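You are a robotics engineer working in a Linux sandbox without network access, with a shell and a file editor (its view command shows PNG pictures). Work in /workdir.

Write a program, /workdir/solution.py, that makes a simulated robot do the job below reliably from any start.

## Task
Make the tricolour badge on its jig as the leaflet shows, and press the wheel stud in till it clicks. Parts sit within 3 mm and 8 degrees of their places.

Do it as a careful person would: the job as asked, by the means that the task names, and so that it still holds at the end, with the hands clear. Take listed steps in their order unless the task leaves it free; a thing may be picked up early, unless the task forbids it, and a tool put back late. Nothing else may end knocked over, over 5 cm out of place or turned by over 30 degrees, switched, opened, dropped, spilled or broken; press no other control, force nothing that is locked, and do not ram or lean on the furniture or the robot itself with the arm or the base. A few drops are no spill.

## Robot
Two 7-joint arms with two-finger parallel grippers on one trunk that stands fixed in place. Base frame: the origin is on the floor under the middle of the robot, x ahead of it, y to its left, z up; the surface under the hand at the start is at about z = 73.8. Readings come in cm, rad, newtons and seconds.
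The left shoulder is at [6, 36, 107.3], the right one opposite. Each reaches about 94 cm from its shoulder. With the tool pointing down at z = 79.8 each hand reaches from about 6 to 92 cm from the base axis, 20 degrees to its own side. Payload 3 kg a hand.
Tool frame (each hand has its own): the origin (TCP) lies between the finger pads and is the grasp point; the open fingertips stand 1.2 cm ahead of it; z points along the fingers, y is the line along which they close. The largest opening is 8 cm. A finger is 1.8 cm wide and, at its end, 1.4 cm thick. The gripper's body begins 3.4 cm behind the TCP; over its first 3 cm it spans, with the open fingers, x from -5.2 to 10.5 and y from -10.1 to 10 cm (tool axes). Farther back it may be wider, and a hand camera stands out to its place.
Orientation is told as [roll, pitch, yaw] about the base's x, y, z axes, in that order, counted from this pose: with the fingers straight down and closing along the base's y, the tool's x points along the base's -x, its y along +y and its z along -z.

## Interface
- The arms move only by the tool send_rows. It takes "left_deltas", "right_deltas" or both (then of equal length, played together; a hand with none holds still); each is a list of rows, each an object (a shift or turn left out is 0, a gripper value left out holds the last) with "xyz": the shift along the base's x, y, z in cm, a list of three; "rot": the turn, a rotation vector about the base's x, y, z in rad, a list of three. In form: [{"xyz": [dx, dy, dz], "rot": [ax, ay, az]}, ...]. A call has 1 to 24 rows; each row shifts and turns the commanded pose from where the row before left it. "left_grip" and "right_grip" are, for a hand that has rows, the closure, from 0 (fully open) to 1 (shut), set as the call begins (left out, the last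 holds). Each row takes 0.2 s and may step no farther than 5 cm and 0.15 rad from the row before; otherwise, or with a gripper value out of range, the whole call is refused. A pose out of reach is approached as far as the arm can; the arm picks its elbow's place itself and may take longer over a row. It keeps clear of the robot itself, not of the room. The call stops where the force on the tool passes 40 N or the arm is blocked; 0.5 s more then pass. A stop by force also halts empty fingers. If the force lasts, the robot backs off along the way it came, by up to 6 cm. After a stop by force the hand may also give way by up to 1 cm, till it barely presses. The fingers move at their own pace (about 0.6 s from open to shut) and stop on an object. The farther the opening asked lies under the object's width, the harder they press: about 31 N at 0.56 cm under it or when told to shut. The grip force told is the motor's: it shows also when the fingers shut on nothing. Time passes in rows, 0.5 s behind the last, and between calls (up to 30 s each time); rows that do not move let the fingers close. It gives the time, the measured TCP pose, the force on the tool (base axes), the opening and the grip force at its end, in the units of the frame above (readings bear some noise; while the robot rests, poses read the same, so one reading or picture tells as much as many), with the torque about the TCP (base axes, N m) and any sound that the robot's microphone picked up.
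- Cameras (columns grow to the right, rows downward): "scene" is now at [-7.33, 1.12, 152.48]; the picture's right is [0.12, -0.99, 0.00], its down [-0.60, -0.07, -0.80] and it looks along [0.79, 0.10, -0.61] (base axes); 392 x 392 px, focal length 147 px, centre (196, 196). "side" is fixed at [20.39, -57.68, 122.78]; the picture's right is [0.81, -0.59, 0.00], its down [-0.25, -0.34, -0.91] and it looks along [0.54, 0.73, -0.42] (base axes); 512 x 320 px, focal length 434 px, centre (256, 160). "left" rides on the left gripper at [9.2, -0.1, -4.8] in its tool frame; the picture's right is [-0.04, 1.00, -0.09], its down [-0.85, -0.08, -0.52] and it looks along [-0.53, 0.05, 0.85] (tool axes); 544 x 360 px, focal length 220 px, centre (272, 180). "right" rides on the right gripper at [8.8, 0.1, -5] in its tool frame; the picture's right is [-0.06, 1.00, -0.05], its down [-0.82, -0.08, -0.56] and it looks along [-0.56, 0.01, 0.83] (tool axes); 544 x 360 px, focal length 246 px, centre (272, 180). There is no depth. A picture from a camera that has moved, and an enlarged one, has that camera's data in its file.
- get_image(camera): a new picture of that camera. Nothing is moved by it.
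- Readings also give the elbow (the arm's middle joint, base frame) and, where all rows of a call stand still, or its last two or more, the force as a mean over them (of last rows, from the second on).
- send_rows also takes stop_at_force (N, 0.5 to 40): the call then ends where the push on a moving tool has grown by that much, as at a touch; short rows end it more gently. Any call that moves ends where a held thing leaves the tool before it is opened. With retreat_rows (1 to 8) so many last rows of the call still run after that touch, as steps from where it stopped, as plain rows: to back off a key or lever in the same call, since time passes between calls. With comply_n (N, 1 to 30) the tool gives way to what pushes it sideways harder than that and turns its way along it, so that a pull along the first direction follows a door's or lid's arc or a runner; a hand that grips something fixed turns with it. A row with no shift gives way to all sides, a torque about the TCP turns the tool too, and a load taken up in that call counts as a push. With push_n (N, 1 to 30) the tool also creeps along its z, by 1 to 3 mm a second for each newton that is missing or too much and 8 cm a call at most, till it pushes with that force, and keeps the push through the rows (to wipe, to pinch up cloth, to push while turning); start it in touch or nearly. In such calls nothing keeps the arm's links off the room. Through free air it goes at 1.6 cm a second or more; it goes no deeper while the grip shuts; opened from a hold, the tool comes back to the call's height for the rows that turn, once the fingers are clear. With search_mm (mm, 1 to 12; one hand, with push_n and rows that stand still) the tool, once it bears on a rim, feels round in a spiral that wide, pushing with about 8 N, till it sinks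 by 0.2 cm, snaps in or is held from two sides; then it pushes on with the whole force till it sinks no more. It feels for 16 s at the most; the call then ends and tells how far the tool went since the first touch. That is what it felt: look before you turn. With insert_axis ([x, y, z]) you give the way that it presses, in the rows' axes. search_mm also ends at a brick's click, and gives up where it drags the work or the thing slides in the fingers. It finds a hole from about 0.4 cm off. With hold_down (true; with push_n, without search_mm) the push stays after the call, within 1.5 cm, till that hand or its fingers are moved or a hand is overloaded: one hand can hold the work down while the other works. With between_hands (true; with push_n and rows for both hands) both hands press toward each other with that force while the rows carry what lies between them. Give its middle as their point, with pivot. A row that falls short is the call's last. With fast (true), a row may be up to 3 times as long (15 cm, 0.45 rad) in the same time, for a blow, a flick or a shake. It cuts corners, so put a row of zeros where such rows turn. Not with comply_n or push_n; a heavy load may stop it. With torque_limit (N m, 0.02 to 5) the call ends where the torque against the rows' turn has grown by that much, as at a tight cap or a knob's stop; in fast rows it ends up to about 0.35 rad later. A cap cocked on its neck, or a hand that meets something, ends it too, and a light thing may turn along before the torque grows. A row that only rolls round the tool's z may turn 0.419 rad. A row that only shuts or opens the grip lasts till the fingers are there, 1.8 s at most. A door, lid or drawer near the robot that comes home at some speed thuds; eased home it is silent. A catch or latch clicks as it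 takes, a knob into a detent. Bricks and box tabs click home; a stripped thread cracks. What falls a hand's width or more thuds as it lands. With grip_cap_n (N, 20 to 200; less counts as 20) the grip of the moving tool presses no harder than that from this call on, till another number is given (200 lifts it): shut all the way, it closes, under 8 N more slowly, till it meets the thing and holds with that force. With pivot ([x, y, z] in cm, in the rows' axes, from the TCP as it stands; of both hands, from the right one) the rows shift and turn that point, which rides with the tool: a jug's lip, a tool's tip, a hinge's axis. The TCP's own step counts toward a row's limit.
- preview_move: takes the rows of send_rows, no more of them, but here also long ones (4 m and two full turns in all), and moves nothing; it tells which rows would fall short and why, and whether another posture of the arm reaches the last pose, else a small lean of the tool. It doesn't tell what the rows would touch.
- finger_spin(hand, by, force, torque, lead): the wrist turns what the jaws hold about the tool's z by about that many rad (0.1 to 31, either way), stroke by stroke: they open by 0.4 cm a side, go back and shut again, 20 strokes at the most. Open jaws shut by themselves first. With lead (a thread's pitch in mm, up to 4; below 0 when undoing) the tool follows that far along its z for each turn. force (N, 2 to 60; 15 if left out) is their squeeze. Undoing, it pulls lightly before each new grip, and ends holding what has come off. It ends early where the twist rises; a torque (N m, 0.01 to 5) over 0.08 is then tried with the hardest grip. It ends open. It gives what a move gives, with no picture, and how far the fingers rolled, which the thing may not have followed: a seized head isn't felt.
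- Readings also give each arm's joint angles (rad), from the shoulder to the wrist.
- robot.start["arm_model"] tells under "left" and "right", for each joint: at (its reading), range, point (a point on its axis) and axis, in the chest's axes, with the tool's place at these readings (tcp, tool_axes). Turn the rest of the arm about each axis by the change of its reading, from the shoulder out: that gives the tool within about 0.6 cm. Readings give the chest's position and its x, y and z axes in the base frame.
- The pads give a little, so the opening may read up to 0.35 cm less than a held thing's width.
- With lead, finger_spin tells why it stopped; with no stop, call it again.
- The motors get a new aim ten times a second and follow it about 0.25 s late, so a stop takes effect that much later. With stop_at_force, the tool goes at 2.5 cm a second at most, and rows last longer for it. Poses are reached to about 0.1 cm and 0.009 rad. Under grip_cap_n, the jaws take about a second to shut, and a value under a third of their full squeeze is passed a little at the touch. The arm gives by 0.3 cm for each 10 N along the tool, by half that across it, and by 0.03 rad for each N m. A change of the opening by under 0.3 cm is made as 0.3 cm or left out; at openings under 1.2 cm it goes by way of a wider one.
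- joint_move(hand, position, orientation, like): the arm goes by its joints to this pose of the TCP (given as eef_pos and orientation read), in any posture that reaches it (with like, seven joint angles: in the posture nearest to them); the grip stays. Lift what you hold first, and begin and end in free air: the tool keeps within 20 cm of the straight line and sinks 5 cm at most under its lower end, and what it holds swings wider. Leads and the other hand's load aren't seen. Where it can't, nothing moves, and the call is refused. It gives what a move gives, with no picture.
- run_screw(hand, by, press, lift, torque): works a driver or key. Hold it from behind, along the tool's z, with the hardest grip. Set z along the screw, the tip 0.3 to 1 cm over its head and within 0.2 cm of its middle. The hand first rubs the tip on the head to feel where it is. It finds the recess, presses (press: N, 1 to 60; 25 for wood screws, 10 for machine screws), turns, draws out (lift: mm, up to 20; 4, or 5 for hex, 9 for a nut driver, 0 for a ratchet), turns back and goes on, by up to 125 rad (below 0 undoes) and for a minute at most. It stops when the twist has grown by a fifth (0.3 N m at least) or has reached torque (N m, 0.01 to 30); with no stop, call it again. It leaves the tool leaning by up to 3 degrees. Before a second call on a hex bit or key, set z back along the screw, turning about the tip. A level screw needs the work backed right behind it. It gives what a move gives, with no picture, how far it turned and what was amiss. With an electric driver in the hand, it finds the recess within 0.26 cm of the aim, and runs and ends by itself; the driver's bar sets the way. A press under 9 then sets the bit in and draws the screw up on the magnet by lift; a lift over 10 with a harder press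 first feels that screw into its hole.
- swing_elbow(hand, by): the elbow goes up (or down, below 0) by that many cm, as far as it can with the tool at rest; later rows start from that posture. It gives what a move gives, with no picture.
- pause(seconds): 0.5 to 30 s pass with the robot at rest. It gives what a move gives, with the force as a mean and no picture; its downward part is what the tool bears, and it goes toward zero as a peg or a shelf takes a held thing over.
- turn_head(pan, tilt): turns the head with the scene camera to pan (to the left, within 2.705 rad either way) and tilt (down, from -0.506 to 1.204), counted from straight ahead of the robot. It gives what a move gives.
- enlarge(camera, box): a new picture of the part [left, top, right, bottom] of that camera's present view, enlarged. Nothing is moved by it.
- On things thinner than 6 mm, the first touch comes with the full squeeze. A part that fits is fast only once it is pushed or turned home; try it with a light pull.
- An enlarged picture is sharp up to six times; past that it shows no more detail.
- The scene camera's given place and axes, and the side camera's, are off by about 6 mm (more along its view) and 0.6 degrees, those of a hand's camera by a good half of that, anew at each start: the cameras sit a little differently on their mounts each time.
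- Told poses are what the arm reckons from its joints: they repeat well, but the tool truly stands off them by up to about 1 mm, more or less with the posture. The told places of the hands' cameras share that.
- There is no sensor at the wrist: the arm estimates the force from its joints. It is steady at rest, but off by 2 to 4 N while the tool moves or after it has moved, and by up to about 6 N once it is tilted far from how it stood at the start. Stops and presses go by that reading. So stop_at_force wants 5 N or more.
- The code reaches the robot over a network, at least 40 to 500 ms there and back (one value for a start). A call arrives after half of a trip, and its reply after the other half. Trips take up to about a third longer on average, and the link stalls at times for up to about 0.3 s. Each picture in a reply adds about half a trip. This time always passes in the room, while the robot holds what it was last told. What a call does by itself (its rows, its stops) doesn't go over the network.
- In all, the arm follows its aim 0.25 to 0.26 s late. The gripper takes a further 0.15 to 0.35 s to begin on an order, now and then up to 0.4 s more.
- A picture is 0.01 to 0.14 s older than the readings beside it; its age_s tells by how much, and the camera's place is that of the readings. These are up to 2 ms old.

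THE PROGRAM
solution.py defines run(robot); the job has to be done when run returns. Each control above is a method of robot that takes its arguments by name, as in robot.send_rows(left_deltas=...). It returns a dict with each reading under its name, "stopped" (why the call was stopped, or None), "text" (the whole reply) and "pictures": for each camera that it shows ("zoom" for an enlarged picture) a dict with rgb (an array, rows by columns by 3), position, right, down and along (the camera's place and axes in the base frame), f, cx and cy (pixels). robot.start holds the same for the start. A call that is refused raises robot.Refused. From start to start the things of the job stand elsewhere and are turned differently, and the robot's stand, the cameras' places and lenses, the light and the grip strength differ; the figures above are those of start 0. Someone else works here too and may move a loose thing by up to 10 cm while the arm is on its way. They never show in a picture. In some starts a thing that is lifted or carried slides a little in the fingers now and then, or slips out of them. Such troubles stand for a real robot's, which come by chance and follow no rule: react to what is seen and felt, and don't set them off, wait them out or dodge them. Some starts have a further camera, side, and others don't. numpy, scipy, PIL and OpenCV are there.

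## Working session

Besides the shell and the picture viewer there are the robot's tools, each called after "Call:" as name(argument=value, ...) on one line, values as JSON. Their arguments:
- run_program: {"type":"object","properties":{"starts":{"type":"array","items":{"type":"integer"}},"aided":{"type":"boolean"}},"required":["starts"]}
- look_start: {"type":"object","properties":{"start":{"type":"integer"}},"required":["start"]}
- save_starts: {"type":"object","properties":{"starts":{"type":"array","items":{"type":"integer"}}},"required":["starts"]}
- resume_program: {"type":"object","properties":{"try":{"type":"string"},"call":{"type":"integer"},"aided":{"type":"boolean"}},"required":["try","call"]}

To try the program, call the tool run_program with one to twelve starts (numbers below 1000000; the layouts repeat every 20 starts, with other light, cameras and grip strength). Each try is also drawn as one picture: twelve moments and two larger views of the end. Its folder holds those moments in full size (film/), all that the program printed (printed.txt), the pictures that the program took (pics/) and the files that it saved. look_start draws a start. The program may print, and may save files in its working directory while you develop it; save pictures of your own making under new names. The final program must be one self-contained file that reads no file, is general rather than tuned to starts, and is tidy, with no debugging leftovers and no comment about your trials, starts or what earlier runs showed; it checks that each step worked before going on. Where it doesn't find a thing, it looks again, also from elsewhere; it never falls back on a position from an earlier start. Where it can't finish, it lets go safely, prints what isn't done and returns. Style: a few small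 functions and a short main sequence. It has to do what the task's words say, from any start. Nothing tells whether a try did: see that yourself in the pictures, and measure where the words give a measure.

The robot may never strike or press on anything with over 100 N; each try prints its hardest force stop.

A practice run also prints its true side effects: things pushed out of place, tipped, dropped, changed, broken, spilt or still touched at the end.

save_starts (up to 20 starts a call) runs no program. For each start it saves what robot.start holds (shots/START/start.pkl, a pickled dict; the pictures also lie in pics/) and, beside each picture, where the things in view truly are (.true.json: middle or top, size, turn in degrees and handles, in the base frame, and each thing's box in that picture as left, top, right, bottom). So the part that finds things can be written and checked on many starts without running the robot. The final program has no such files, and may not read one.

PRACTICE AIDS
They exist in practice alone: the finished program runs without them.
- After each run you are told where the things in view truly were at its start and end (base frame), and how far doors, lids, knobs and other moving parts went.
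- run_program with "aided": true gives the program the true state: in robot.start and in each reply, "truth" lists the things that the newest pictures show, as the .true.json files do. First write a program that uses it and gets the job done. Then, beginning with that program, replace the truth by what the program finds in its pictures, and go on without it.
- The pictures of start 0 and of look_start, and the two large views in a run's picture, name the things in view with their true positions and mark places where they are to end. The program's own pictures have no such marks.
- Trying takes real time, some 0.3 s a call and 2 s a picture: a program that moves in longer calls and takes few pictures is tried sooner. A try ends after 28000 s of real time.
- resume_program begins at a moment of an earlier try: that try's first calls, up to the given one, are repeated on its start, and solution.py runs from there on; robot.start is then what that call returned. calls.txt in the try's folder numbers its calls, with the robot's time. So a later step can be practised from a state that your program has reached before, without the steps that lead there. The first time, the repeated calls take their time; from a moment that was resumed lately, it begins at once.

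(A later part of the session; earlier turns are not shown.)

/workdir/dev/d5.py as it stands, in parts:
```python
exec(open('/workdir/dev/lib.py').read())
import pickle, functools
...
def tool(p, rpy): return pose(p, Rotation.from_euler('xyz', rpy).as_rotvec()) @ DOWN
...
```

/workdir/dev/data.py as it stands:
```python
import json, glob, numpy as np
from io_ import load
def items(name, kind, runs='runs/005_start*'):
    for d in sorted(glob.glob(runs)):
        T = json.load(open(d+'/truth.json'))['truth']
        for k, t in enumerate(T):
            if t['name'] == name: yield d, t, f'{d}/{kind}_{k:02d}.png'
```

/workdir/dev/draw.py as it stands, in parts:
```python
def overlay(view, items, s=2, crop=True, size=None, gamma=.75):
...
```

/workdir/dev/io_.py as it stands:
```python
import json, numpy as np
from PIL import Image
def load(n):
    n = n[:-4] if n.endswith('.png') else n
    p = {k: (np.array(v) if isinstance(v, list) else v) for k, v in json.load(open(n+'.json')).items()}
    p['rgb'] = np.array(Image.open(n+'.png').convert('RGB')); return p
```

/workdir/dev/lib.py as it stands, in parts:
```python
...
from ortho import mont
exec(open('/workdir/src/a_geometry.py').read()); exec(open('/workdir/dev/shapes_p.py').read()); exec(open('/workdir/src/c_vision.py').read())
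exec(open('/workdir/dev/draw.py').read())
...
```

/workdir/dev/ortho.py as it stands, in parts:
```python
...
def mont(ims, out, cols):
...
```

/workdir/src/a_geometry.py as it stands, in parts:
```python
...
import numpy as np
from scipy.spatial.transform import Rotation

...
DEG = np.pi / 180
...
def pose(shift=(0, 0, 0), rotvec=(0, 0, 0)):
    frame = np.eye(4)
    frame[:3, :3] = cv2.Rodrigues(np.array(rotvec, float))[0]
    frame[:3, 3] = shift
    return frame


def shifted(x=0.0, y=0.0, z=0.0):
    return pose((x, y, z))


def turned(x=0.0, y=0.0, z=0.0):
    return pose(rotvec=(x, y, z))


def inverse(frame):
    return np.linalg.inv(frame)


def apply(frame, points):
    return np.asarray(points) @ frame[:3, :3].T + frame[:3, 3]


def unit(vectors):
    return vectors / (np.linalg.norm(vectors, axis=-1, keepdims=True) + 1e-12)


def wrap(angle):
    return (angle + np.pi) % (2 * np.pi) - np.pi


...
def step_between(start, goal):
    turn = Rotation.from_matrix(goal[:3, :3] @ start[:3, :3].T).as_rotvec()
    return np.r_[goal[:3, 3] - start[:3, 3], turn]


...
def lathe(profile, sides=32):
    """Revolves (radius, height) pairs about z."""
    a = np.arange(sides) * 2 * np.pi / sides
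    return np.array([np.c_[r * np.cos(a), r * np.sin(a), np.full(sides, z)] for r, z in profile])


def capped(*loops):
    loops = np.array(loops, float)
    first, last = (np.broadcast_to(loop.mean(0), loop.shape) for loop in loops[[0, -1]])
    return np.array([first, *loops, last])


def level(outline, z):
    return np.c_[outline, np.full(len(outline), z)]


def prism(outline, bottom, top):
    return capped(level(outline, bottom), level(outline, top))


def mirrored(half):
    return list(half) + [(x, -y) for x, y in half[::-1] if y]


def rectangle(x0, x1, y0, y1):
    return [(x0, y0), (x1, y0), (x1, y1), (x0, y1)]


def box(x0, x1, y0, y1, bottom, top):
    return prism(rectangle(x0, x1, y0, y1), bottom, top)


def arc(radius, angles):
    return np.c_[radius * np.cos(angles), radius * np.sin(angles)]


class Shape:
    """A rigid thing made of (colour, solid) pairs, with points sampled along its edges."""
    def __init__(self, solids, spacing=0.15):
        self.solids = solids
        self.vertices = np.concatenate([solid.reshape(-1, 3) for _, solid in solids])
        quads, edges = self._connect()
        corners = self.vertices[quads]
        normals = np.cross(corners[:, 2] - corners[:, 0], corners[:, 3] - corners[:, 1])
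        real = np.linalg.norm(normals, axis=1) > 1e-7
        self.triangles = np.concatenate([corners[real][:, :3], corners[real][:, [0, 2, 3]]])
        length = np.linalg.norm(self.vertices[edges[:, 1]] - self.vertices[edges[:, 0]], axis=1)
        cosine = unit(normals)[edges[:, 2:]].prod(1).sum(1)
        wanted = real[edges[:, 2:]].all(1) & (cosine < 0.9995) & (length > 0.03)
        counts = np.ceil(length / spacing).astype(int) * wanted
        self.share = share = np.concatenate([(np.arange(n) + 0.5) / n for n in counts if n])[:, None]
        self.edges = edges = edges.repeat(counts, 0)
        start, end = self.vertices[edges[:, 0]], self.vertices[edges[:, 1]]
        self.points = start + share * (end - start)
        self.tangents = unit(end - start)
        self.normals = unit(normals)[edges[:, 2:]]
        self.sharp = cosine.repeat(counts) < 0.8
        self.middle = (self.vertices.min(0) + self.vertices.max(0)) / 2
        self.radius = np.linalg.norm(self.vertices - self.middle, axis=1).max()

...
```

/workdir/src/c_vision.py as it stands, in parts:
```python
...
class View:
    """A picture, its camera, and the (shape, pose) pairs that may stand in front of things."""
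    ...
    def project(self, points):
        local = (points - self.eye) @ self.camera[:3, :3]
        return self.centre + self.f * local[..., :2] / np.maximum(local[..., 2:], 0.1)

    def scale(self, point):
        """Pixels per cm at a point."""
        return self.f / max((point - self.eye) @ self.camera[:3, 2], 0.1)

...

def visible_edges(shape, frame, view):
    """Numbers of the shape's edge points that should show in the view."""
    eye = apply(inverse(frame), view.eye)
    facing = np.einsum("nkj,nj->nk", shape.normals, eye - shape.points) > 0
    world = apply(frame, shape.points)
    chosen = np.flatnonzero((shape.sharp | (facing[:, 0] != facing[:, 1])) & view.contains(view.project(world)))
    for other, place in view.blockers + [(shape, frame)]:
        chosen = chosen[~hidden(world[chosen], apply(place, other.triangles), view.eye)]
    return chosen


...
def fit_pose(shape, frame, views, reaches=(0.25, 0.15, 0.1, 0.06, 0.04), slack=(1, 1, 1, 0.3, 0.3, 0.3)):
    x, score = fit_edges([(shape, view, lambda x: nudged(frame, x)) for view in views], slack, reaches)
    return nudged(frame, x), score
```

View /tmp/a.png

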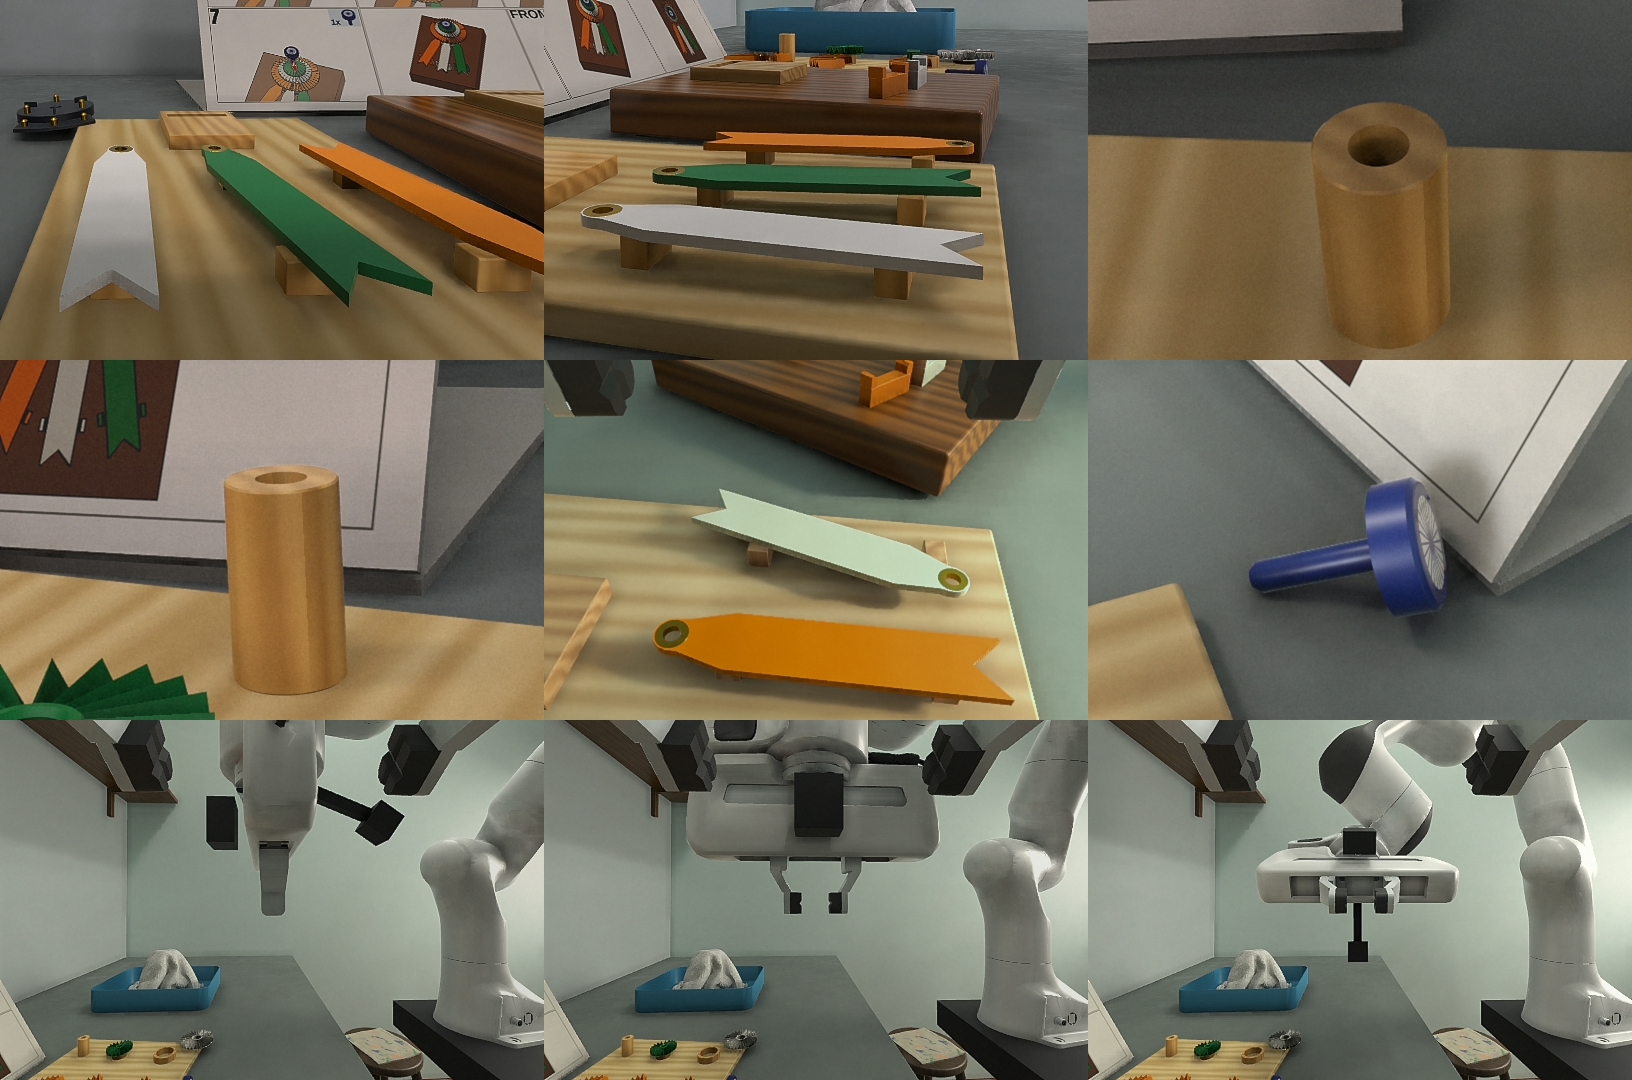

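```bash
cd /workdir && python - <<'EOF'
import re
s = open('src/a_geometry.py').read()
old = s[s.index("        wanted = real[edges"):s.index("        self.share")]
new = '''        centres = self.vertices[edges[:, :2]].mean(1).round(4)
        first = np.isin(np.arange(len(edges)), np.unique(centres, axis=0, return_index=True)[1])
        wanted = first & real[edges[:, 2:]].all(1) & (cosine < 0.9995) & (length > 0.03)
        counts = np.ceil(length / spacing).astype(int) * wanted
'''
open('src/a_geometry.py','w').write(s.replace(old, new))
EOF
cat > src/b_shapes.py <<'EOF'
# ---------------------------------------------------------------- the things of the job


def pleats(inner, outer, angles):
    heights = np.where(np.arange(len(angles)) % 2, 0.7, 0.1)
    return np.stack([np.c_[arc(radius, angles), heights] for radius in (inner, outer)], 1)


def rosette_shape(colour, count, radius, hub, hole, foot):
    return Shape([
        (colour, pleats(hub, radius + 0.07, np.linspace(0, 2 * np.pi, 2 * count + 1))),
        (colour, lathe([(foot, 0), (radius, 0), (radius, 0.087), (hub, 0.087)], 48)),
        (colour, lathe([(hub, 0.087), (hub, 0.7), (hole + 0.08, 0.7), (hole, 0.62), (hole, -0.55),
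                        (foot - 0.12, -0.55), (foot, -0.43), (foot, 0)], 24))], 0.2)


def fan_shape():
    share = np.linspace(-1, 1, 27)
    inner, outer = arc(1.33, 0.967 * share), arc(3.95, 1.02 * share)
    sheet = np.stack([level(inner, 0), level(outer, 0), level(outer, 0.09), level(inner, 0.09)], 1)
    eyelet = lathe([(0.458, 0.65), (0.458, 0.705), (0.27, 0.705), (0.27, 0)], 20) + [FAN_EYELET, 0, 0]
    return Shape([("orange", pleats(1.34, 3.99, 0.986 * share)), ("orange", capped(*sheet)), ("brass", eyelet)], 0.2)


def tail_shape(colour):
    outline = mirrored([*arc(0.557, np.arange(4) * 30 * DEG), (-0.37, 0.58), (-1.8, 1), (-9.96, 1), (-8.97, 0)])
    eyelet = lathe([(0.27, 0), (0.27, -0.01), (0.54, -0.01), (0.54, 0.31), (0.27, 0.31), (0.27, 0.3)], 20)
    return Shape([(colour, prism(outline, 0, 0.3)), ("brass", eyelet)])


def back_shape():
    def pin(x, y, z, height):
        return "brass", lathe([(0, 0), (0.22, 0), (0.22, height - 0.11), (0.12, height), (0, height)], 12) + [x, y, z]

    bar = rectangle(0.75, 1.45, -1.8, 1.8)
    return Shape([
        ("black", lathe([(0.34, 0), (2.69, 0), (2.69, 0.69), (0.44, 0.69), (0.34, 0.6), (0.34, 0)], 48)),
        ("black", prism(mirrored([(-1.5, 2.33), (-3.37, 2.58), (-3.97, 0.81)]), 0.003, 0.21)),
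        ("steel", capped(level(rectangle(0.87, 1.33, -1.68, 1.68), -0.6), level(bar, -0.48), level(bar, 0))),
        *(pin(x, y, 0.69, 0.56) for x, y in arc(FAN_EYELET, FAN_TURNS)),
        *(pin(*seat[:3, 3], 0.46) for seat in TAIL_SEATS.values()),
        *(("black", apply(turned(z=a + np.pi), box(1.56, 2.62, -0.03, 0.03, 0.69, 1.1))) for a in FAN_TURNS)])


def stud_shape():
    return Shape([("navy", lathe([(0.29, 0), (1.2, 0), (1.2, 0.7), (1.1, 0.8), (0, 0.8)])),
                  ("navy", lathe([(0, -2.6), (0.17, -2.6), (0.29, -2.48), (0.29, 0)], 20)),
                  ("white", lathe([(0.85, 0.8), (0.85, 0.805), (0, 0.805)]))], 0.1)


def slotted_block(origin):
    outer, slot = rectangle(-3.6, 2.29, -2.25, 2.25), rectangle(0.7, 1.49, -1.85, 1.85)
    return np.array([level(slot, -0.85), level(outer, -0.85), level(outer, 0), level(slot, 0), level(slot, -0.85)]) + origin


def jig_shape():
    steps = mirrored([(0.8, 1.5), (0.8, 1.22), (0.68, 1.1), (0.2, 1.1)])
    rest = capped(*[[(-0.39, y, -0.85), (0.39, y, -0.85), (0.39, y, z), (-0.39, y, z)] for z, y in steps])
    return Shape([("walnut", box(-15.0, 4.75, -6.75, 6.75, -JIG_HEIGHT, -0.85)), ("wood", slotted_block(0)),
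                  *((colour, apply(seat @ shifted(-7.55, 0, -0.21), rest)) for colour, seat in TAIL_SEATS.items())], 0.25)


def tail_board_shape():
    risers = [box(x - 0.4, x + 0.4, y - 0.8, y + 0.8, 0.9, 1.8) for x in (-1.3, -8.0) for y in (-4.9, 0, 4.9)]
    solids = [box(-10.75, 10.75, -7.5, 7.5, 0, 0.9), slotted_block([7.2, 0, 1.75]), *risers]
    return Shape([("wood", solid) for solid in solids], 0.3)


def rosette_board_shape():
    def tube(x, y, outer, inner, top):
        return lathe([(inner, 0.9), (outer, 0.9), (outer, top), (inner, top), (inner, 0.9)], 16) + [x, y, 0]

    solids = [box(-10.75, 10.75, -9.5, 9.5, 0, 0.9), tube(-6.2, -4.8, 1.7, 1.3, 1.8), tube(1.4, -4.8, 1.15, 0.72, 1.8),
              tube(7.6, -4.8, 0.8, 0.36, 3.7), *(tube(x, 4.8, 0.8, 0, 1.8) for x in (-7.1, -0.3, 6.5))]
    return Shape([("wood", solid) for solid in solids], 0.3)


def fingers_shape(gap):
    pad = [(-0.9, -0.57), (0.9, -0.57), (0.9, 0.86), (0.66, 1.2), (-0.66, 1.2), (-0.9, 0.86)]
    link = capped(level(rectangle(-0.9, 0.9, 0.78, 1.44), -0.57),
                  *(level(rectangle(-1.05, 1.05, 1.76, 2.55), z) for z in (-2.23, -3.4)))
    finger = [("black", prism(pad, 0, 0.95)[..., [0, 2, 1]]), ("white", prism(pad, 0.95, 1.44)[..., [0, 2, 1]]), ("white", link)]
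    return Shape([(colour, (solid + [0, gap / 2, 0]) * [1, side, 1]) for side in (1, -1) for colour, solid in finger], 0.1)


JIG_HEIGHT = 3.45
FAN_EYELET = 2.145
FAN_TURNS = np.array([0, 120, -120]) * DEG
TAIL_SEATS = {"green": pose((-2.93, -1.89, 0.21), (0, 0, 14 * DEG)),
              "white": pose((-3.42, 0, 0.21)),
              "orange": pose((-2.93, 1.89, 0.21), (0, 0, -14 * DEG))}


EOF
python - <<'EOF'
s = open('/workdir/src/c_vision.py').read()
s = s.replace('''def visible_edges(shape, frame, view):
    """Numbers of the shape's edge points that should show in the view."""''', '''def visible_edges(shape, frame, view, most=3000):
    """Numbers of the shape's edge points that should show in the view."""''')
s = s.replace('''    for other, place in view.blockers + [(shape, frame)]:''', '''    chosen = chosen[chosen * 0.618034 % 1 * len(chosen) < most]
    for other, place in view.blockers + [(shape, frame)]:''')
s += '''def edge_field(view, shrink):
    """Per pixel of the shrunk picture: its edge's direction as a doubled angle, sized by its clearness."""
    small = cv2.resize(np.sqrt(view.rgb + 8), None, fx=shrink, fy=shrink, interpolation=cv2.INTER_AREA)
    slope = cv2.Sobel(small, -1, 1, 0) + 1j * cv2.Sobel(small, -1, 0, 1)
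    field = (slope ** 2).sum(2) / ((abs(slope) ** 2).sum(2) + 12)
    return gaussian_filter(field, 1.0).astype(np.complex64)


def rank_poses(shape, guesses, view, radius, grain):
    """Slides each guess up to radius cm across the view, in steps of grain, to where its edges agree best."""
    middle = apply(guesses[0], shape.middle)
    shrink, steps = 1 / (grain * view.scale(middle)), int(radius / grain)
    windows = sliding_window_view(np.pad(edge_field(view, shrink), (steps, steps + 1)), (2 * steps + 1,) * 2)
    ranked = []
    for guess in guesses:
        index = visible_edges(shape, guess, view, 400)
        points = apply(guess, shape.points[index])
        pixels = view.project(points)
        along = unit(view.project(points + 0.01 * shape.tangents[index] @ guess[:3, :3].T) - pixels) @ [1, 1j]
        columns, rows = ((pixels + 0.5) * shrink).astype(int).T
        votes = np.tensordot(-np.conj(along ** 2).astype(np.complex64), windows[rows, columns], 1).real / (len(index) + 10)
        down, right = np.unravel_index(votes.argmax(), votes.shape)
        ranked.append((votes.max(), pose(view.camera[:3, :2] @ [right - steps, down - steps] * grain) @ guess))
    return sorted(ranked, key=lambda entry: -entry[0])


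'''
open('/workdir/src/c_vision.py','w').write(s)
s = open('/workdir/src/a_geometry.py').read()
s = s.replace("from scipy.spatial", "from numpy.lib.stride_tricks import sliding_window_view\nfrom scipy.ndimage import gaussian_filter\nfrom scipy.spatial")
open('/workdir/src/a_geometry.py','w').write(s)
s = open('/workdir/dev/lib.py').read()
s = s.replace("exec(open('/workdir/dev/shapes_p.py').read());", "exec(open('/workdir/src/b_shapes.py').read()); exec(open('/workdir/dev/shapes_p.py').read().replace('pleats(', 'pleats_p('));")
open('/workdir/dev/lib.py','w').write("import os; os.environ['OPENBLAS_NUM_THREADS']='1'\n"+s)
EOF
cat > dev/s1.py <<'EOF'
exec(open('/workdir/dev/lib.py').read())
from data import items
import time
SH = {'badge back': back_shape(), 'badge tail': tail_shape('green'), 'pleated fan': fan_shape(), 'large rosette': rosette_shape('white', 28, 2.73, .896, .694, 1.234),
      'small rosette': rosette_shape('green', 20, 1.835, .543, .343, .645), 'wheel stud': stud_shape()}
def tilts(*rings): return [np.zeros(3)] + [np.r_[p, 0] for a, n in rings for p in arc(a*DEG, np.arange(n)*2*np.pi/n)]
def orient(name):
    Y = lambda n, span=2*np.pi: [turned(z=a) for a in np.arange(n)*span/n]
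    if name == 'wheel stud': return [y @ turned(y=t*DEG) for y in Y(24) for t in (70, 90)]
    if name == 'large rosette': return [turned(*t) @ y for y in Y(3, 2*np.pi/28) for t in tilts((9, 6), (18, 12), (27, 18))]
    if name == 'small rosette': return [turned(*t) @ y for y in Y(3, 2*np.pi/20) for t in tilts((9, 6), (18, 12), (27, 18))]
    if name == 'badge back': return [turned(*t) @ y for y in Y(30) for t in tilts((11, 6), (22, 12))]
    return Y(90)
def search(sh, G, v):
    grain = sh.radius/40
    r = rank_poses(sh, G, v, 1.2, grain)
    fits = [fit_pose(sh, g, [v], (.2, .15, .1, .08, .06, .04)) for s, g in r[:6]]
    k = int(np.argmax([f[1] for f in fits]))
    return (*fit_pose(sh, fits[k][0], [v], (.15, .1, .06, .04)), k, r[k][0], [round(f[1], 2) for f in fits])
if __name__ == '__main__':
  name = sys.argv[1]; sh = SH[name]; ims = []; rng = np.random.default_rng(0)
  print(len(sh.points), len(sh.triangles))
  for kind in ('far', 'near'):
    for d, t, f in items(name, kind):
        v = View(load(f)); c = np.array(t['centre']) + rng.uniform(-.5, .5, 3); t0 = time.time()
        T, sc, k, vote, al = search(sh, [pose(c) @ o @ pose(-sh.middle) for o in orient(name)], v)
        print(f[-19:], (apply(T, sh.middle)-t['centre']).round(1), 'tilt', round(np.arccos(T[2, 2])/DEG), t['tilt'], 'yaw', round(wrap(np.arctan2(T[1, 0], T[0, 0])-(t['yaw']+90)*DEG)/DEG), f'{sc:.2f} k={k} vote {vote:.2f}', np.array(al), f'{time.time()-t0:.1f}s')
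        ims.append(overlay(v, [(sh, T)], size=(320, 260)))
  mont(ims[:36], f'/tmp/{name.split()[0]}_{name.split()[1]}.png', 6)
EOF
(python dev/s1.py 'badge back' > /tmp/1.txt; python dev/s1.py 'wheel stud' >> /tmp/1.txt) & (python dev/s1.py 'large rosette' > /tmp/2.txt;  python dev/s1.py 'small rosette' >> /tmp/2.txt); wait; cat /tmp/1.txt /tmp/2.txt
```

```text
1944 1196
_start20/far_00.png [-0.5 -0.3  0.3] tilt 5 4 yaw 0 0.52 k=0 vote 0.32 [0.52 0.51 0.52 0.38 0.25 0.24] 1.6s
_start21/far_00.png [-0.1 -0.5 -0.1] tilt 24 23 yaw -5 0.55 k=0 vote 0.32 [0.55 0.32 0.23 0.32 0.23 0.3 ] 0.8s
_start22/far_00.png [-0.2 -0.3  0.1] tilt 5 5 yaw 0 0.64 k=0 vote 0.30 [0.64 0.64 0.36 0.44 0.31 0.3 ] 0.7s
_start23/far_00.png [-0.1 -0.2 -0.1] tilt 8 9 yaw 1 0.60 k=0 vote 0.24 [0.6  0.6  0.23 0.37 0.29 0.36] 0.7s
_start24/far_00.png [-0.6  0.   0.2] tilt 7 7 yaw 0 0.58 k=2 vote 0.29 [0.58 0.58 0.58 0.27 0.29 0.27] 0.7s
_start25/far_00.png [ 0.6 -0.2 -0.5] tilt 7 7 yaw 1 0.55 k=2 vote 0.33 [0.55 0.55 0.55 0.55 0.55 0.53] 0.7s
_start26/far_00.png [ 0.1 -0.5 -0.1] tilt 4 3 yaw 0 0.58 k=0 vote 0.38 [0.58 0.58 0.42 0.58 0.3  0.42] 0.7s
_start27/far_00.png [ 0.5 -0.4 -0.2] tilt 9 9 yaw 0 0.52 k=0 vote 0.24 [0.51 0.37 0.19 0.34 0.35 0.31] 0.7s
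_start28/far_00.png [ 0.  -0.5 -0.2] tilt 7 7 yaw 0 0.55 k=2 vote 0.23 [0.23 0.26 0.55 0.23 0.22 0.21] 0.7s
_start29/far_00.png [-0.4  0.1  0.5] tilt 7 7 yaw -1 0.59 k=0 vote 0.26 [0.59 0.36 0.42 0.25 0.57 0.22] 0.7s
start20/near_00.png [-0.4 -0.3  0.2] tilt 5 4 yaw 0 0.52 k=0 vote 0.28 [0.52 0.27 0.37 0.37 0.21 0.22] 0.7s
start21/near_00.png [-0.  -0.4  0. ] tilt 24 23 yaw -5 0.53 k=0 vote 0.27 [0.53 0.31 0.46 0.29 0.27 0.28] 0.7s
start22/near_00.png [-0.3 -0.2 -0.1] tilt 4 5 yaw 1 0.59 k=1 vote 0.27 [0.59 0.59 0.31 0.59 0.59 0.29] 0.7s
start23/near_00.png [-0.  -0.2 -0.1] tilt 8 9 yaw 1 0.59 k=3 vote 0.22 [0.39 0.44 0.23 0.59 0.2  0.36] 0.7s
start24/near_00.png [-0.4  0.2  0.2] tilt 6 7 yaw 0 0.60 k=0 vote 0.28 [0.6  0.59 0.39 0.6  0.26 0.17] 0.7s
start25/near_00.png [ 0.5 -0.7 -0.4] tilt 7 7 yaw 1 0.57 k=1 vote 0.26 [0.57 0.57 0.56 0.57 0.19 0.21] 0.7s
start26/near_00.png [-0.4 -0.1 -0.2] tilt 4 3 yaw 0 0.62 k=0 vote 0.30 [0.62 0.46 0.33 0.19 0.23 0.24] 0.7s
start27/near_00.png [ 0.5 -0.1 -0.1] tilt 9 9 yaw 0 0.53 k=1 vote 0.18 [0.36 0.53 0.52 0.22 0.31 0.32] 0.7s
start28/near_00.png [-0.3 -0.3 -0.2] tilt 7 7 yaw 0 0.58 k=3 vote 0.24 [0.58 0.45 0.43 0.59 0.2  0.58] 0.7s
start29/near_00.png [-0.4  0.   0.6] tilt 7 7 yaw -1 0.60 k=0 vote 0.23 [0.6  0.57 0.29 0.31 0.19 0.21] 0.7s
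1220 504
_start20/far_09.png [0.3 0.2 0. ] tilt 92 90 yaw 51 0.66 k=0 vote 0.36 [0.61 0.58 0.35 0.52 0.25 0.27] 0.1s
_start21/far_09.png [0.7 0.3 0.4] tilt 70 70 yaw 84 0.56 k=3 vote 0.29 [0.29 0.21 0.55 0.55 0.29 0.15] 0.1s
_start22/far_09.png [-0.4 -0.   0.7] tilt 90 90 yaw -37 0.73 k=0 vote 0.36 [0.71 0.71 0.29 0.3  0.24 0.21] 0.1s
_start23/far_09.png [ 0.6 -0.2 -0.3] tilt 70 70 yaw 81 0.57 k=2 vote 0.23 [0.56 0.35 0.56 0.19 0.21 0.19] 0.1s
_start24/far_09.png [-0.  -0.1  0.1] tilt 90 90 yaw -135 0.59 k=0 vote 0.44 [0.6  0.57 0.29 0.2  0.25 0.23] 0.1s
_start25/far_09.png [ 0.  -0.1 -0.1] tilt 90 90 yaw -176 0.64 k=0 vote 0.40 [0.64 0.64 0.25 0.3  0.19 0.19] 0.1s
_start26/far_09.png [-0.3 -0.   0.6] tilt 90 90 yaw 150 0.74 k=2 vote 0.27 [0.73 0.73 0.74 0.32 0.22 0.3 ] 0.1s
_start27/far_09.png [-0.7  0.1  1.5] tilt 90 90 yaw -173 0.63 k=1 vote 0.30 [0.59 0.6  0.27 0.24 0.24 0.19] 0.1s
_start28/far_09.png [ 0.   0.2 -0.9] tilt 70 70 yaw -24 0.58 k=1 vote 0.27 [0.57 0.57 0.27 0.35 0.4  0.24] 0.1s
_start29/far_09.png [0.4 0.1 0.2] tilt 90 90 yaw 1 0.74 k=0 vote 0.56 [0.74 0.26 0.47 0.74 0.26 0.26] 0.1s
start20/near_09.png [-0.5  0.2  0.5] tilt 90 90 yaw 51 0.69 k=0 vote 0.28 [0.69 0.69 0.41 0.33 0.2  0.23] 0.1s
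start21/near_09.png [0.  0.4 0.7] tilt 70 70 yaw 57 0.63 k=1 vote 0.26 [0.37 0.63 0.2  0.24 0.31 0.27] 0.1s
start22/near_09.png [-0.7  0.1  0.6] tilt 90 90 yaw -21 0.75 k=0 vote 0.45 [0.75 0.4  0.73 0.73 0.26 0.26] 0.1s
start23/near_09.png [-0.2 -0.1  0.1] tilt 70 70 yaw 91 0.62 k=3 vote 0.23 [0.62 0.34 0.62 0.63 0.16 0.17] 0.1s
start24/near_09.png [ 0.2 -0.1  0.1] tilt 90 90 yaw 95 0.75 k=0 vote 0.55 [0.75 0.74 0.3  0.27 0.31 0.56] 0.1s
start25/near_09.png [-0.3 -0.2  0.2] tilt 90 90 yaw 10 0.65 k=3 vote 0.24 [0.64 0.65 0.31 0.65 0.23 0.36] 0.1s
start26/near_09.png [-0.4  0.3  0.3] tilt 90 90 yaw -176 0.74 k=1 vote 0.34 [0.73 0.74 0.73 0.21 0.28 0.19] 0.1s
start27/near_09.png [-0.6 -0.3  0.8] tilt 94 90 yaw -54 0.49 k=0 vote 0.35 [0.38 0.35 0.29 0.23 0.25 0.31] 0.1s
start28/near_09.png [-0.2  0.3 -0.7] tilt 70 70 yaw -26 0.66 k=1 vote 0.29 [0.36 0.67 0.32 0.41 0.32 0.28] 0.1s
start29/near_09.png [0.2 0.2 0.4] tilt 90 90 yaw -3 0.77 k=4 vote 0.25 [0.77 0.68 0.33 0.77 0.77 0.24] 0.1s
1838 848
_start20/far_07.png [-0.3  0.2  0.7] tilt 4 0 yaw -140 0.46 k=5 vote 0.42 [0.36 0.38 0.36 0.32 0.32 0.4 ] 0.4s
_start21/far_07.png [0.5 0.2 0.7] tilt 0 0 yaw -26 0.54 k=5 vote 0.39 [0.39 0.3  0.51 0.4  0.54 0.54] 0.3s
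_start22/far_07.png [-0.4 -0.   0.7] tilt 0 0 yaw 38 0.58 k=3 vote 0.34 [0.29 0.29 0.36 0.57 0.35 0.56] 0.2s
_start23/far_07.png [ 0.3 -0.3  0.1] tilt 31 0 yaw -117 0.38 k=3 vote 0.41 [0.36 0.36 0.35 0.37 0.34 0.34] 0.3s
_start24/far_07.png [-0.1 -0.   0.1] tilt 0 0 yaw -168 0.61 k=3 vote 0.44 [0.42 0.39 0.41 0.6  0.41 0.38] 0.2s
_start25/far_07.png [-0.2 -0.2  0.3] tilt 9 9 yaw -180 0.52 k=1 vote 0.41 [0.32 0.42 0.32 0.35 0.33 0.37] 0.3s
_start26/far_07.png [-0.3  0.   0.5] tilt 0 0 yaw 77 0.70 k=1 vote 0.37 [0.69 0.7  0.36 0.69 0.69 0.38] 0.2s
_start27/far_07.png [-0.6  0.3  1.3] tilt 10 9 yaw -103 0.65 k=4 vote 0.40 [0.32 0.29 0.65 0.65 0.65 0.35] 0.2s
_start28/far_07.png [ 0.   0.3 -0.7] tilt 8 8 yaw 26 0.55 k=5 vote 0.37 [0.37 0.35 0.34 0.37 0.35 0.39] 0.2s
_start29/far_07.png [0.2 0.1 0.4] tilt 9 9 yaw 38 0.66 k=5 vote 0.40 [0.35 0.37 0.32 0.31 0.31 0.66] 0.2s
start20/near_07.png [-0.5 -0.   0.5] tilt 0 0 yaw -141 0.67 k=2 vote 0.41 [0.39 0.39 0.67 0.51 0.37 0.3 ] 0.2s
start21/near_07.png [-0.2  0.4  0.7] tilt 0 0 yaw -26 0.58 k=5 vote 0.29 [0.58 0.35 0.4  0.32 0.55 0.59] 0.2s
start22/near_07.png [-0.6  0.1  0.5] tilt 0 0 yaw 38 0.67 k=3 vote 0.35 [0.32 0.36 0.28 0.67 0.36 0.34] 0.2s
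start23/near_07.png [-0.   0.1  0.2] tilt 0 0 yaw -128 0.68 k=1 vote 0.41 [0.68 0.68 0.38 0.36 0.37 0.36] 0.2s
start24/near_07.png [ 0.2 -0.1 -0. ] tilt 0 0 yaw -167 0.67 k=1 vote 0.36 [0.67 0.67 0.67 0.35 0.38 0.67] 0.2s
start25/near_07.png [-0.4 -0.   0.3] tilt 9 9 yaw -180 0.54 k=4 vote 0.31 [0.51 0.3  0.29 0.54 0.54 0.29] 0.2s
start26/near_07.png [-0.4  0.4  0.4] tilt 0 0 yaw 77 0.70 k=4 vote 0.33 [0.7  0.7  0.41 0.39 0.7  0.7 ] 0.2s
start27/near_07.png [-0.8  0.5  1.2] tilt 10 9 yaw -103 0.67 k=1 vote 0.32 [0.31 0.6  0.33 0.51 0.29 0.38] 0.2s
start28/near_07.png [-0.1  0.4 -0.7] tilt 8 8 yaw 26 0.65 k=0 vote 0.33 [0.65 0.34 0.64 0.65 0.35 0.64] 0.2s
start29/near_07.png [0.2 0.  0.4] tilt 9 9 yaw 38 0.68 k=5 vote 0.37 [0.32 0.36 0.31 0.32 0.3  0.53] 0.2s
1337 784
_start20/far_08.png [-0.2  0.2  0.5] tilt 0 0 yaw 36 0.55 k=1 vote 0.31 [0.55 0.55 0.54 0.55 0.28 0.55] 0.2s
_start21/far_08.png [0.6 0.3 0.4] tilt 1 0 yaw 162 0.53 k=0 vote 0.37 [0.53 0.53 0.53 0.53 0.53 0.29] 0.2s
_start22/far_08.png [-0.4 -0.1  0.7] tilt 0 0 yaw 18 0.56 k=3 vote 0.33 [0.55 0.55 0.55 0.56 0.55 0.55] 0.2s
_start23/far_08.png [ 0.2 -0.1  0.1] tilt 0 0 yaw 0 0.60 k=5 vote 0.37 [0.59 0.6  0.6  0.6  0.6  0.6 ] 0.2s
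_start24/far_08.png [ 0.1 -0.1 -0.1] tilt 1 0 yaw -54 0.62 k=5 vote 0.35 [0.62 0.62 0.62 0.62 0.62 0.62] 0.2s
_start25/far_08.png [-0.1 -0.2  0. ] tilt 10 9 yaw 91 0.47 k=4 vote 0.31 [0.26 0.33 0.28 0.47 0.48 0.47] 0.2s
_start26/far_08.png [-0.2 -0.   0.3] tilt 14 14 yaw 108 0.63 k=5 vote 0.31 [0.63 0.63 0.63 0.63 0.63 0.63] 0.2s
_start27/far_08.png [-0.5  0.1  1.2] tilt 0 0 yaw 53 0.62 k=2 vote 0.40 [0.61 0.61 0.62 0.31 0.39 0.38] 0.2s
_start28/far_08.png [ 0.1  0.3 -0.9] tilt 14 14 yaw -37 0.54 k=5 vote 0.28 [0.53 0.53 0.53 0.53 0.53 0.53] 0.2s
_start29/far_08.png [0.3 0.1 0.2] tilt 1 0 yaw 17 0.59 k=3 vote 0.35 [0.59 0.59 0.59 0.59 0.59 0.59] 0.2s
start20/near_08.png [-0.4 -0.4  0.5] tilt 0 0 yaw 36 0.68 k=3 vote 0.37 [0.68 0.68 0.68 0.68 0.65 0.68] 0.2s
start21/near_08.png [-0.1  0.5  0.6] tilt 0 0 yaw 162 0.60 k=4 vote 0.37 [0.6 0.6 0.6 0.6 0.6 0.6] 0.2s
start22/near_08.png [-0.6 -0.3  0.6] tilt 0 0 yaw 0 0.67 k=4 vote 0.37 [0.67 0.67 0.67 0.67 0.67 0.53] 0.2s
start23/near_08.png [-0.   0.   0.1] tilt 0 0 yaw 0 0.71 k=0 vote 0.49 [0.71 0.71 0.71 0.71 0.71 0.71] 0.2s
start24/near_08.png [ 0.3 -0.  -0. ] tilt 0 0 yaw -72 0.69 k=2 vote 0.37 [0.69 0.69 0.69 0.69 0.69 0.69] 0.2s
start25/near_08.png [-0.2 -0.2  0.2] tilt 9 9 yaw 91 0.54 k=4 vote 0.30 [0.54 0.54 0.54 0.54 0.54 0.54] 0.2s
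start26/near_08.png [-0.4 -0.1  0.2] tilt 13 14 yaw 108 0.69 k=4 vote 0.29 [0.7  0.69 0.7  0.7  0.7  0.69] 0.2s
start27/near_08.png [-0.8  0.3  1.2] tilt 0 0 yaw 53 0.69 k=0 vote 0.32 [0.69 0.34 0.31 0.33 0.33 0.3 ] 0.2s
start28/near_08.png [ 0.1  0.4 -0.8] tilt 14 14 yaw -37 0.66 k=1 vote 0.33 [0.66 0.66 0.66 0.66 0.65 0.65] 0.2s
start29/near_08.png [ 0.3 -0.1  0.5] tilt 0 0 yaw 17 0.72 k=5 vote 0.35 [0.72 0.72 0.72 0.72 0.72 0.73] 0.2s
```

```bash
cd /workdir && cat > dev/s2.py <<'EOF'
src = open('/workdir/dev/s1.py').read().split("if __name__")[0]; exec(src)
import json, glob, pickle
out = {}; ims = []
F = fingers_shape(8.0)
for d in sorted(glob.glob('runs/005*')):
    J = json.load(open(d+'/truth.json'))
    for h in ('left', 'right'):
        cam = pose(J['cam'][h][0], Rotation.from_matrix(J['cam'][h][1]).as_rotvec())
        v = View(load(f'{d}/fingers_{h}')); tool = v.camera @ inverse(cam)
        ray = unit(tool[:3, 3]-v.eye)
        r = rank_poses(F, [pose(ray*k) @ tool for k in np.linspace(-2, 2, 17)], v, 1.5, .06)
        fits = [fit_pose(F, g, [v], (.2, .15, .1, .08, .06, .04), (1, 1, 1, .005, .005, .005)) for s, g in r[:5]]
        T, sc = max(fits, key=lambda f: f[1])
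        C = inverse(v.camera) @ tool @ inverse(T) @ v.camera
        ims.append(overlay(v, [(F, T)], size=(480, 260)))
        E = {'far': [], 'near': []}
        for k, t in enumerate(J['truth']):
            if t['name'] in SH and (t['name'] in ('badge back', 'badge tail')) == (h == 'left'):
                sh = SH[t['name']]
                for kind in E:
                    w = View(load(f'{d}/{kind}_{k:02d}'), C)
                    P, s, *_ = search(sh, [pose(t['centre']) @ o @ pose(-sh.middle) for o in orient(t['name'])], w)
                    E[kind].append(apply(P, sh.middle)-t['centre']); out[d, k, kind] = P
                    if s < .5: print('   low', t['name'], kind, round(s, 2), E[kind][-1].round(2))
        out[d, h] = C
        print(d[-2:], h, f'{sc:.2f}', step_between(np.eye(4), C).round(3), *(f'{k} {np.median(e, 0).round(2)} sd {np.std(e, 0).round(2)}' for k, e in E.items()))
pickle.dump(out, open('dev/s2.pkl', 'wb')); mont(ims, '/tmp/a.png', 4)
EOF
time python dev/s2.py
```

```text
20 left 0.47 [ 0.275 -0.006  0.428  0.     0.     0.   ] far [-0.05  0.13 -0.17] sd [0.12 0.07 0.14] near [-0.08  0.01 -0.09] sd [0.06 0.03 0.1 ]
   low large rosette far 0.44 [ 0.11 -0.01  0.09]
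20 right 0.49 [-0.188  0.11   0.708  0.    -0.    -0.001] far [ 0.09 -0.02  0.08] sd [0.17 0.02 0.14] near [ 0.01 -0.02  0.02] sd [0.02 0.03 0.04]
21 left 0.47 [ 0.253 -0.019  0.036  0.    -0.001 -0.002] far [-0.12 -0.14 -0.03] sd [0.11 0.1  0.34] near [-0.04 -0.11 -0.11] sd [0.05 0.03 0.07]
21 right 0.44 [-0.29  -0.661  0.208  0.    -0.    -0.   ] far [ 0.09 -0.   -0.08] sd [0.07 0.02 0.1 ] near [ 0.01 -0.05 -0.03] sd [0.02 0.06 0.05]
22 left 0.53 [ 0.392  0.069 -0.034  0.001  0.     0.001] far [-0.05  0.04  0.01] sd [0.19 0.08 0.39] near [-0.02 -0.05  0.01] sd [0.03 0.05 0.02]
22 right 0.50 [ 0.022  0.156  0.786  0.    -0.    -0.   ] far [ 0.15 -0.1   0.15] sd [0.04 0.04 0.06] near [-0.    0.    0.08] sd [0.02 0.05 0.04]
23 left 0.50 [ 0.289 -0.052  0.038  0.     0.001  0.001] far [-0.13  0.12 -0.09] sd [0.09 0.03 0.2 ] near [-0.08  0.06 -0.14] sd [0.05 0.01 0.08]
23 right 0.49 [-0.082 -0.031  0.141  0.001 -0.    -0.001] far [ 0.17 -0.16  0.13] sd [0.13 0.06 0.14] near [0.07 0.04 0.02] sd [0.05 0.05 0.02]
24 left 0.50 [-0.029  0.214  0.513  0.     0.001  0.002] far [-0.15  0.01 -0.1 ] sd [0.06 0.08 0.17] near [-0.01 -0.   -0.03] sd [0.1  0.09 0.27]
24 right 0.53 [ 0.262  0.015 -0.023  0.    -0.     0.   ] far [-0.09  0.17  0.1 ] sd [0.05 0.03 0.07] near [-0.04  0.    0.04] sd [0.04 0.05 0.05]
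25 left 0.48 [ 0.127 -0.363 -0.929  0.001  0.     0.001] far [-0.17  0.05 -0.06] sd [0.09 0.04 0.28] near [-0.05 -0.01 -0.1 ] sd [0.06 0.01 0.07]
   low pleated fan far 0.5 [-0.11  0.29 -0.  ]
   low small rosette far 0.47 [ 0.14  0.15 -0.21]
25 right 0.46 [0.3   0.079 0.32  0.    0.001 0.002] far [-0.06  0.18 -0.  ] sd [0.15 0.06 0.15] near [-0.04  0.1   0.03] sd [0.06 0.03 0.04]
26 left 0.47 [ 0.317  0.191 -0.112  0.     0.     0.001] far [ 0.2  -0.17 -0.01] sd [0.11 0.02 0.17] near [ 0.01 -0.08 -0.03] sd [0.08 0.02 0.02]
26 right 0.52 [-0.031  0.117  0.604  0.    -0.    -0.   ] far [ 0.11 -0.06  0.11] sd [0.06 0.02 0.09] near [-0.03 -0.02 -0.01] sd [0.04 0.02 0.04]
27 left 0.48 [ 0.278 -0.272 -0.425  0.001  0.     0.   ] far [-0.02 -0.01 -0.05] sd [0.07 0.04 0.19] near [-0.05  0.   -0.01] sd [0.04 0.02 0.06]
27 right 0.46 [-2.370e-01 -6.800e-02  1.558e+00  0.000e+00 -1.000e-03 -1.000e-03] far [ 0.24 -0.01 -0.01] sd [0.06 0.05 0.14] near [ 0.03 -0.03 -0.  ] sd [0.03 0.05 0.03]
28 left 0.52 [ 0.386  0.066 -0.324  0.001  0.001  0.001] far [ 0.01 -0.01 -0.05] sd [0.14 0.09 0.27] near [ 0.01 -0.03  0.07] sd [0.05 0.03 0.05]
   low large rosette far 0.34 [-0.02  0.08  0.07]
28 right 0.53 [-0.35   0.294 -0.663  0.     0.    -0.   ] far [-0.04 -0.04 -0.12] sd [0.04 0.06 0.11] near [-0.06 -0.02 -0.05] sd [0.04 0.03 0.04]
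29 left 0.52 [-0.145 -0.3    0.697  0.    -0.    -0.   ] far [-0.33 -0.08 -0.03] sd [0.14 0.02 0.23] near [-0.08 -0.05 -0.05] sd [0.03 0.05 0.03]
   low large rosette far 0.36 [ 0.09 -0.35 -0.19]
29 right 0.51 [-0.153 -0.459  0.114  0.    -0.001 -0.002] far [-0.05 -0.1  -0.03] sd [0.07 0.11 0.1 ] near [-0.02 -0.02  0.06] sd [0.05 0.04 0.02]
real	0m33.512s
user	0m32.135s
sys	0m1.309s
```

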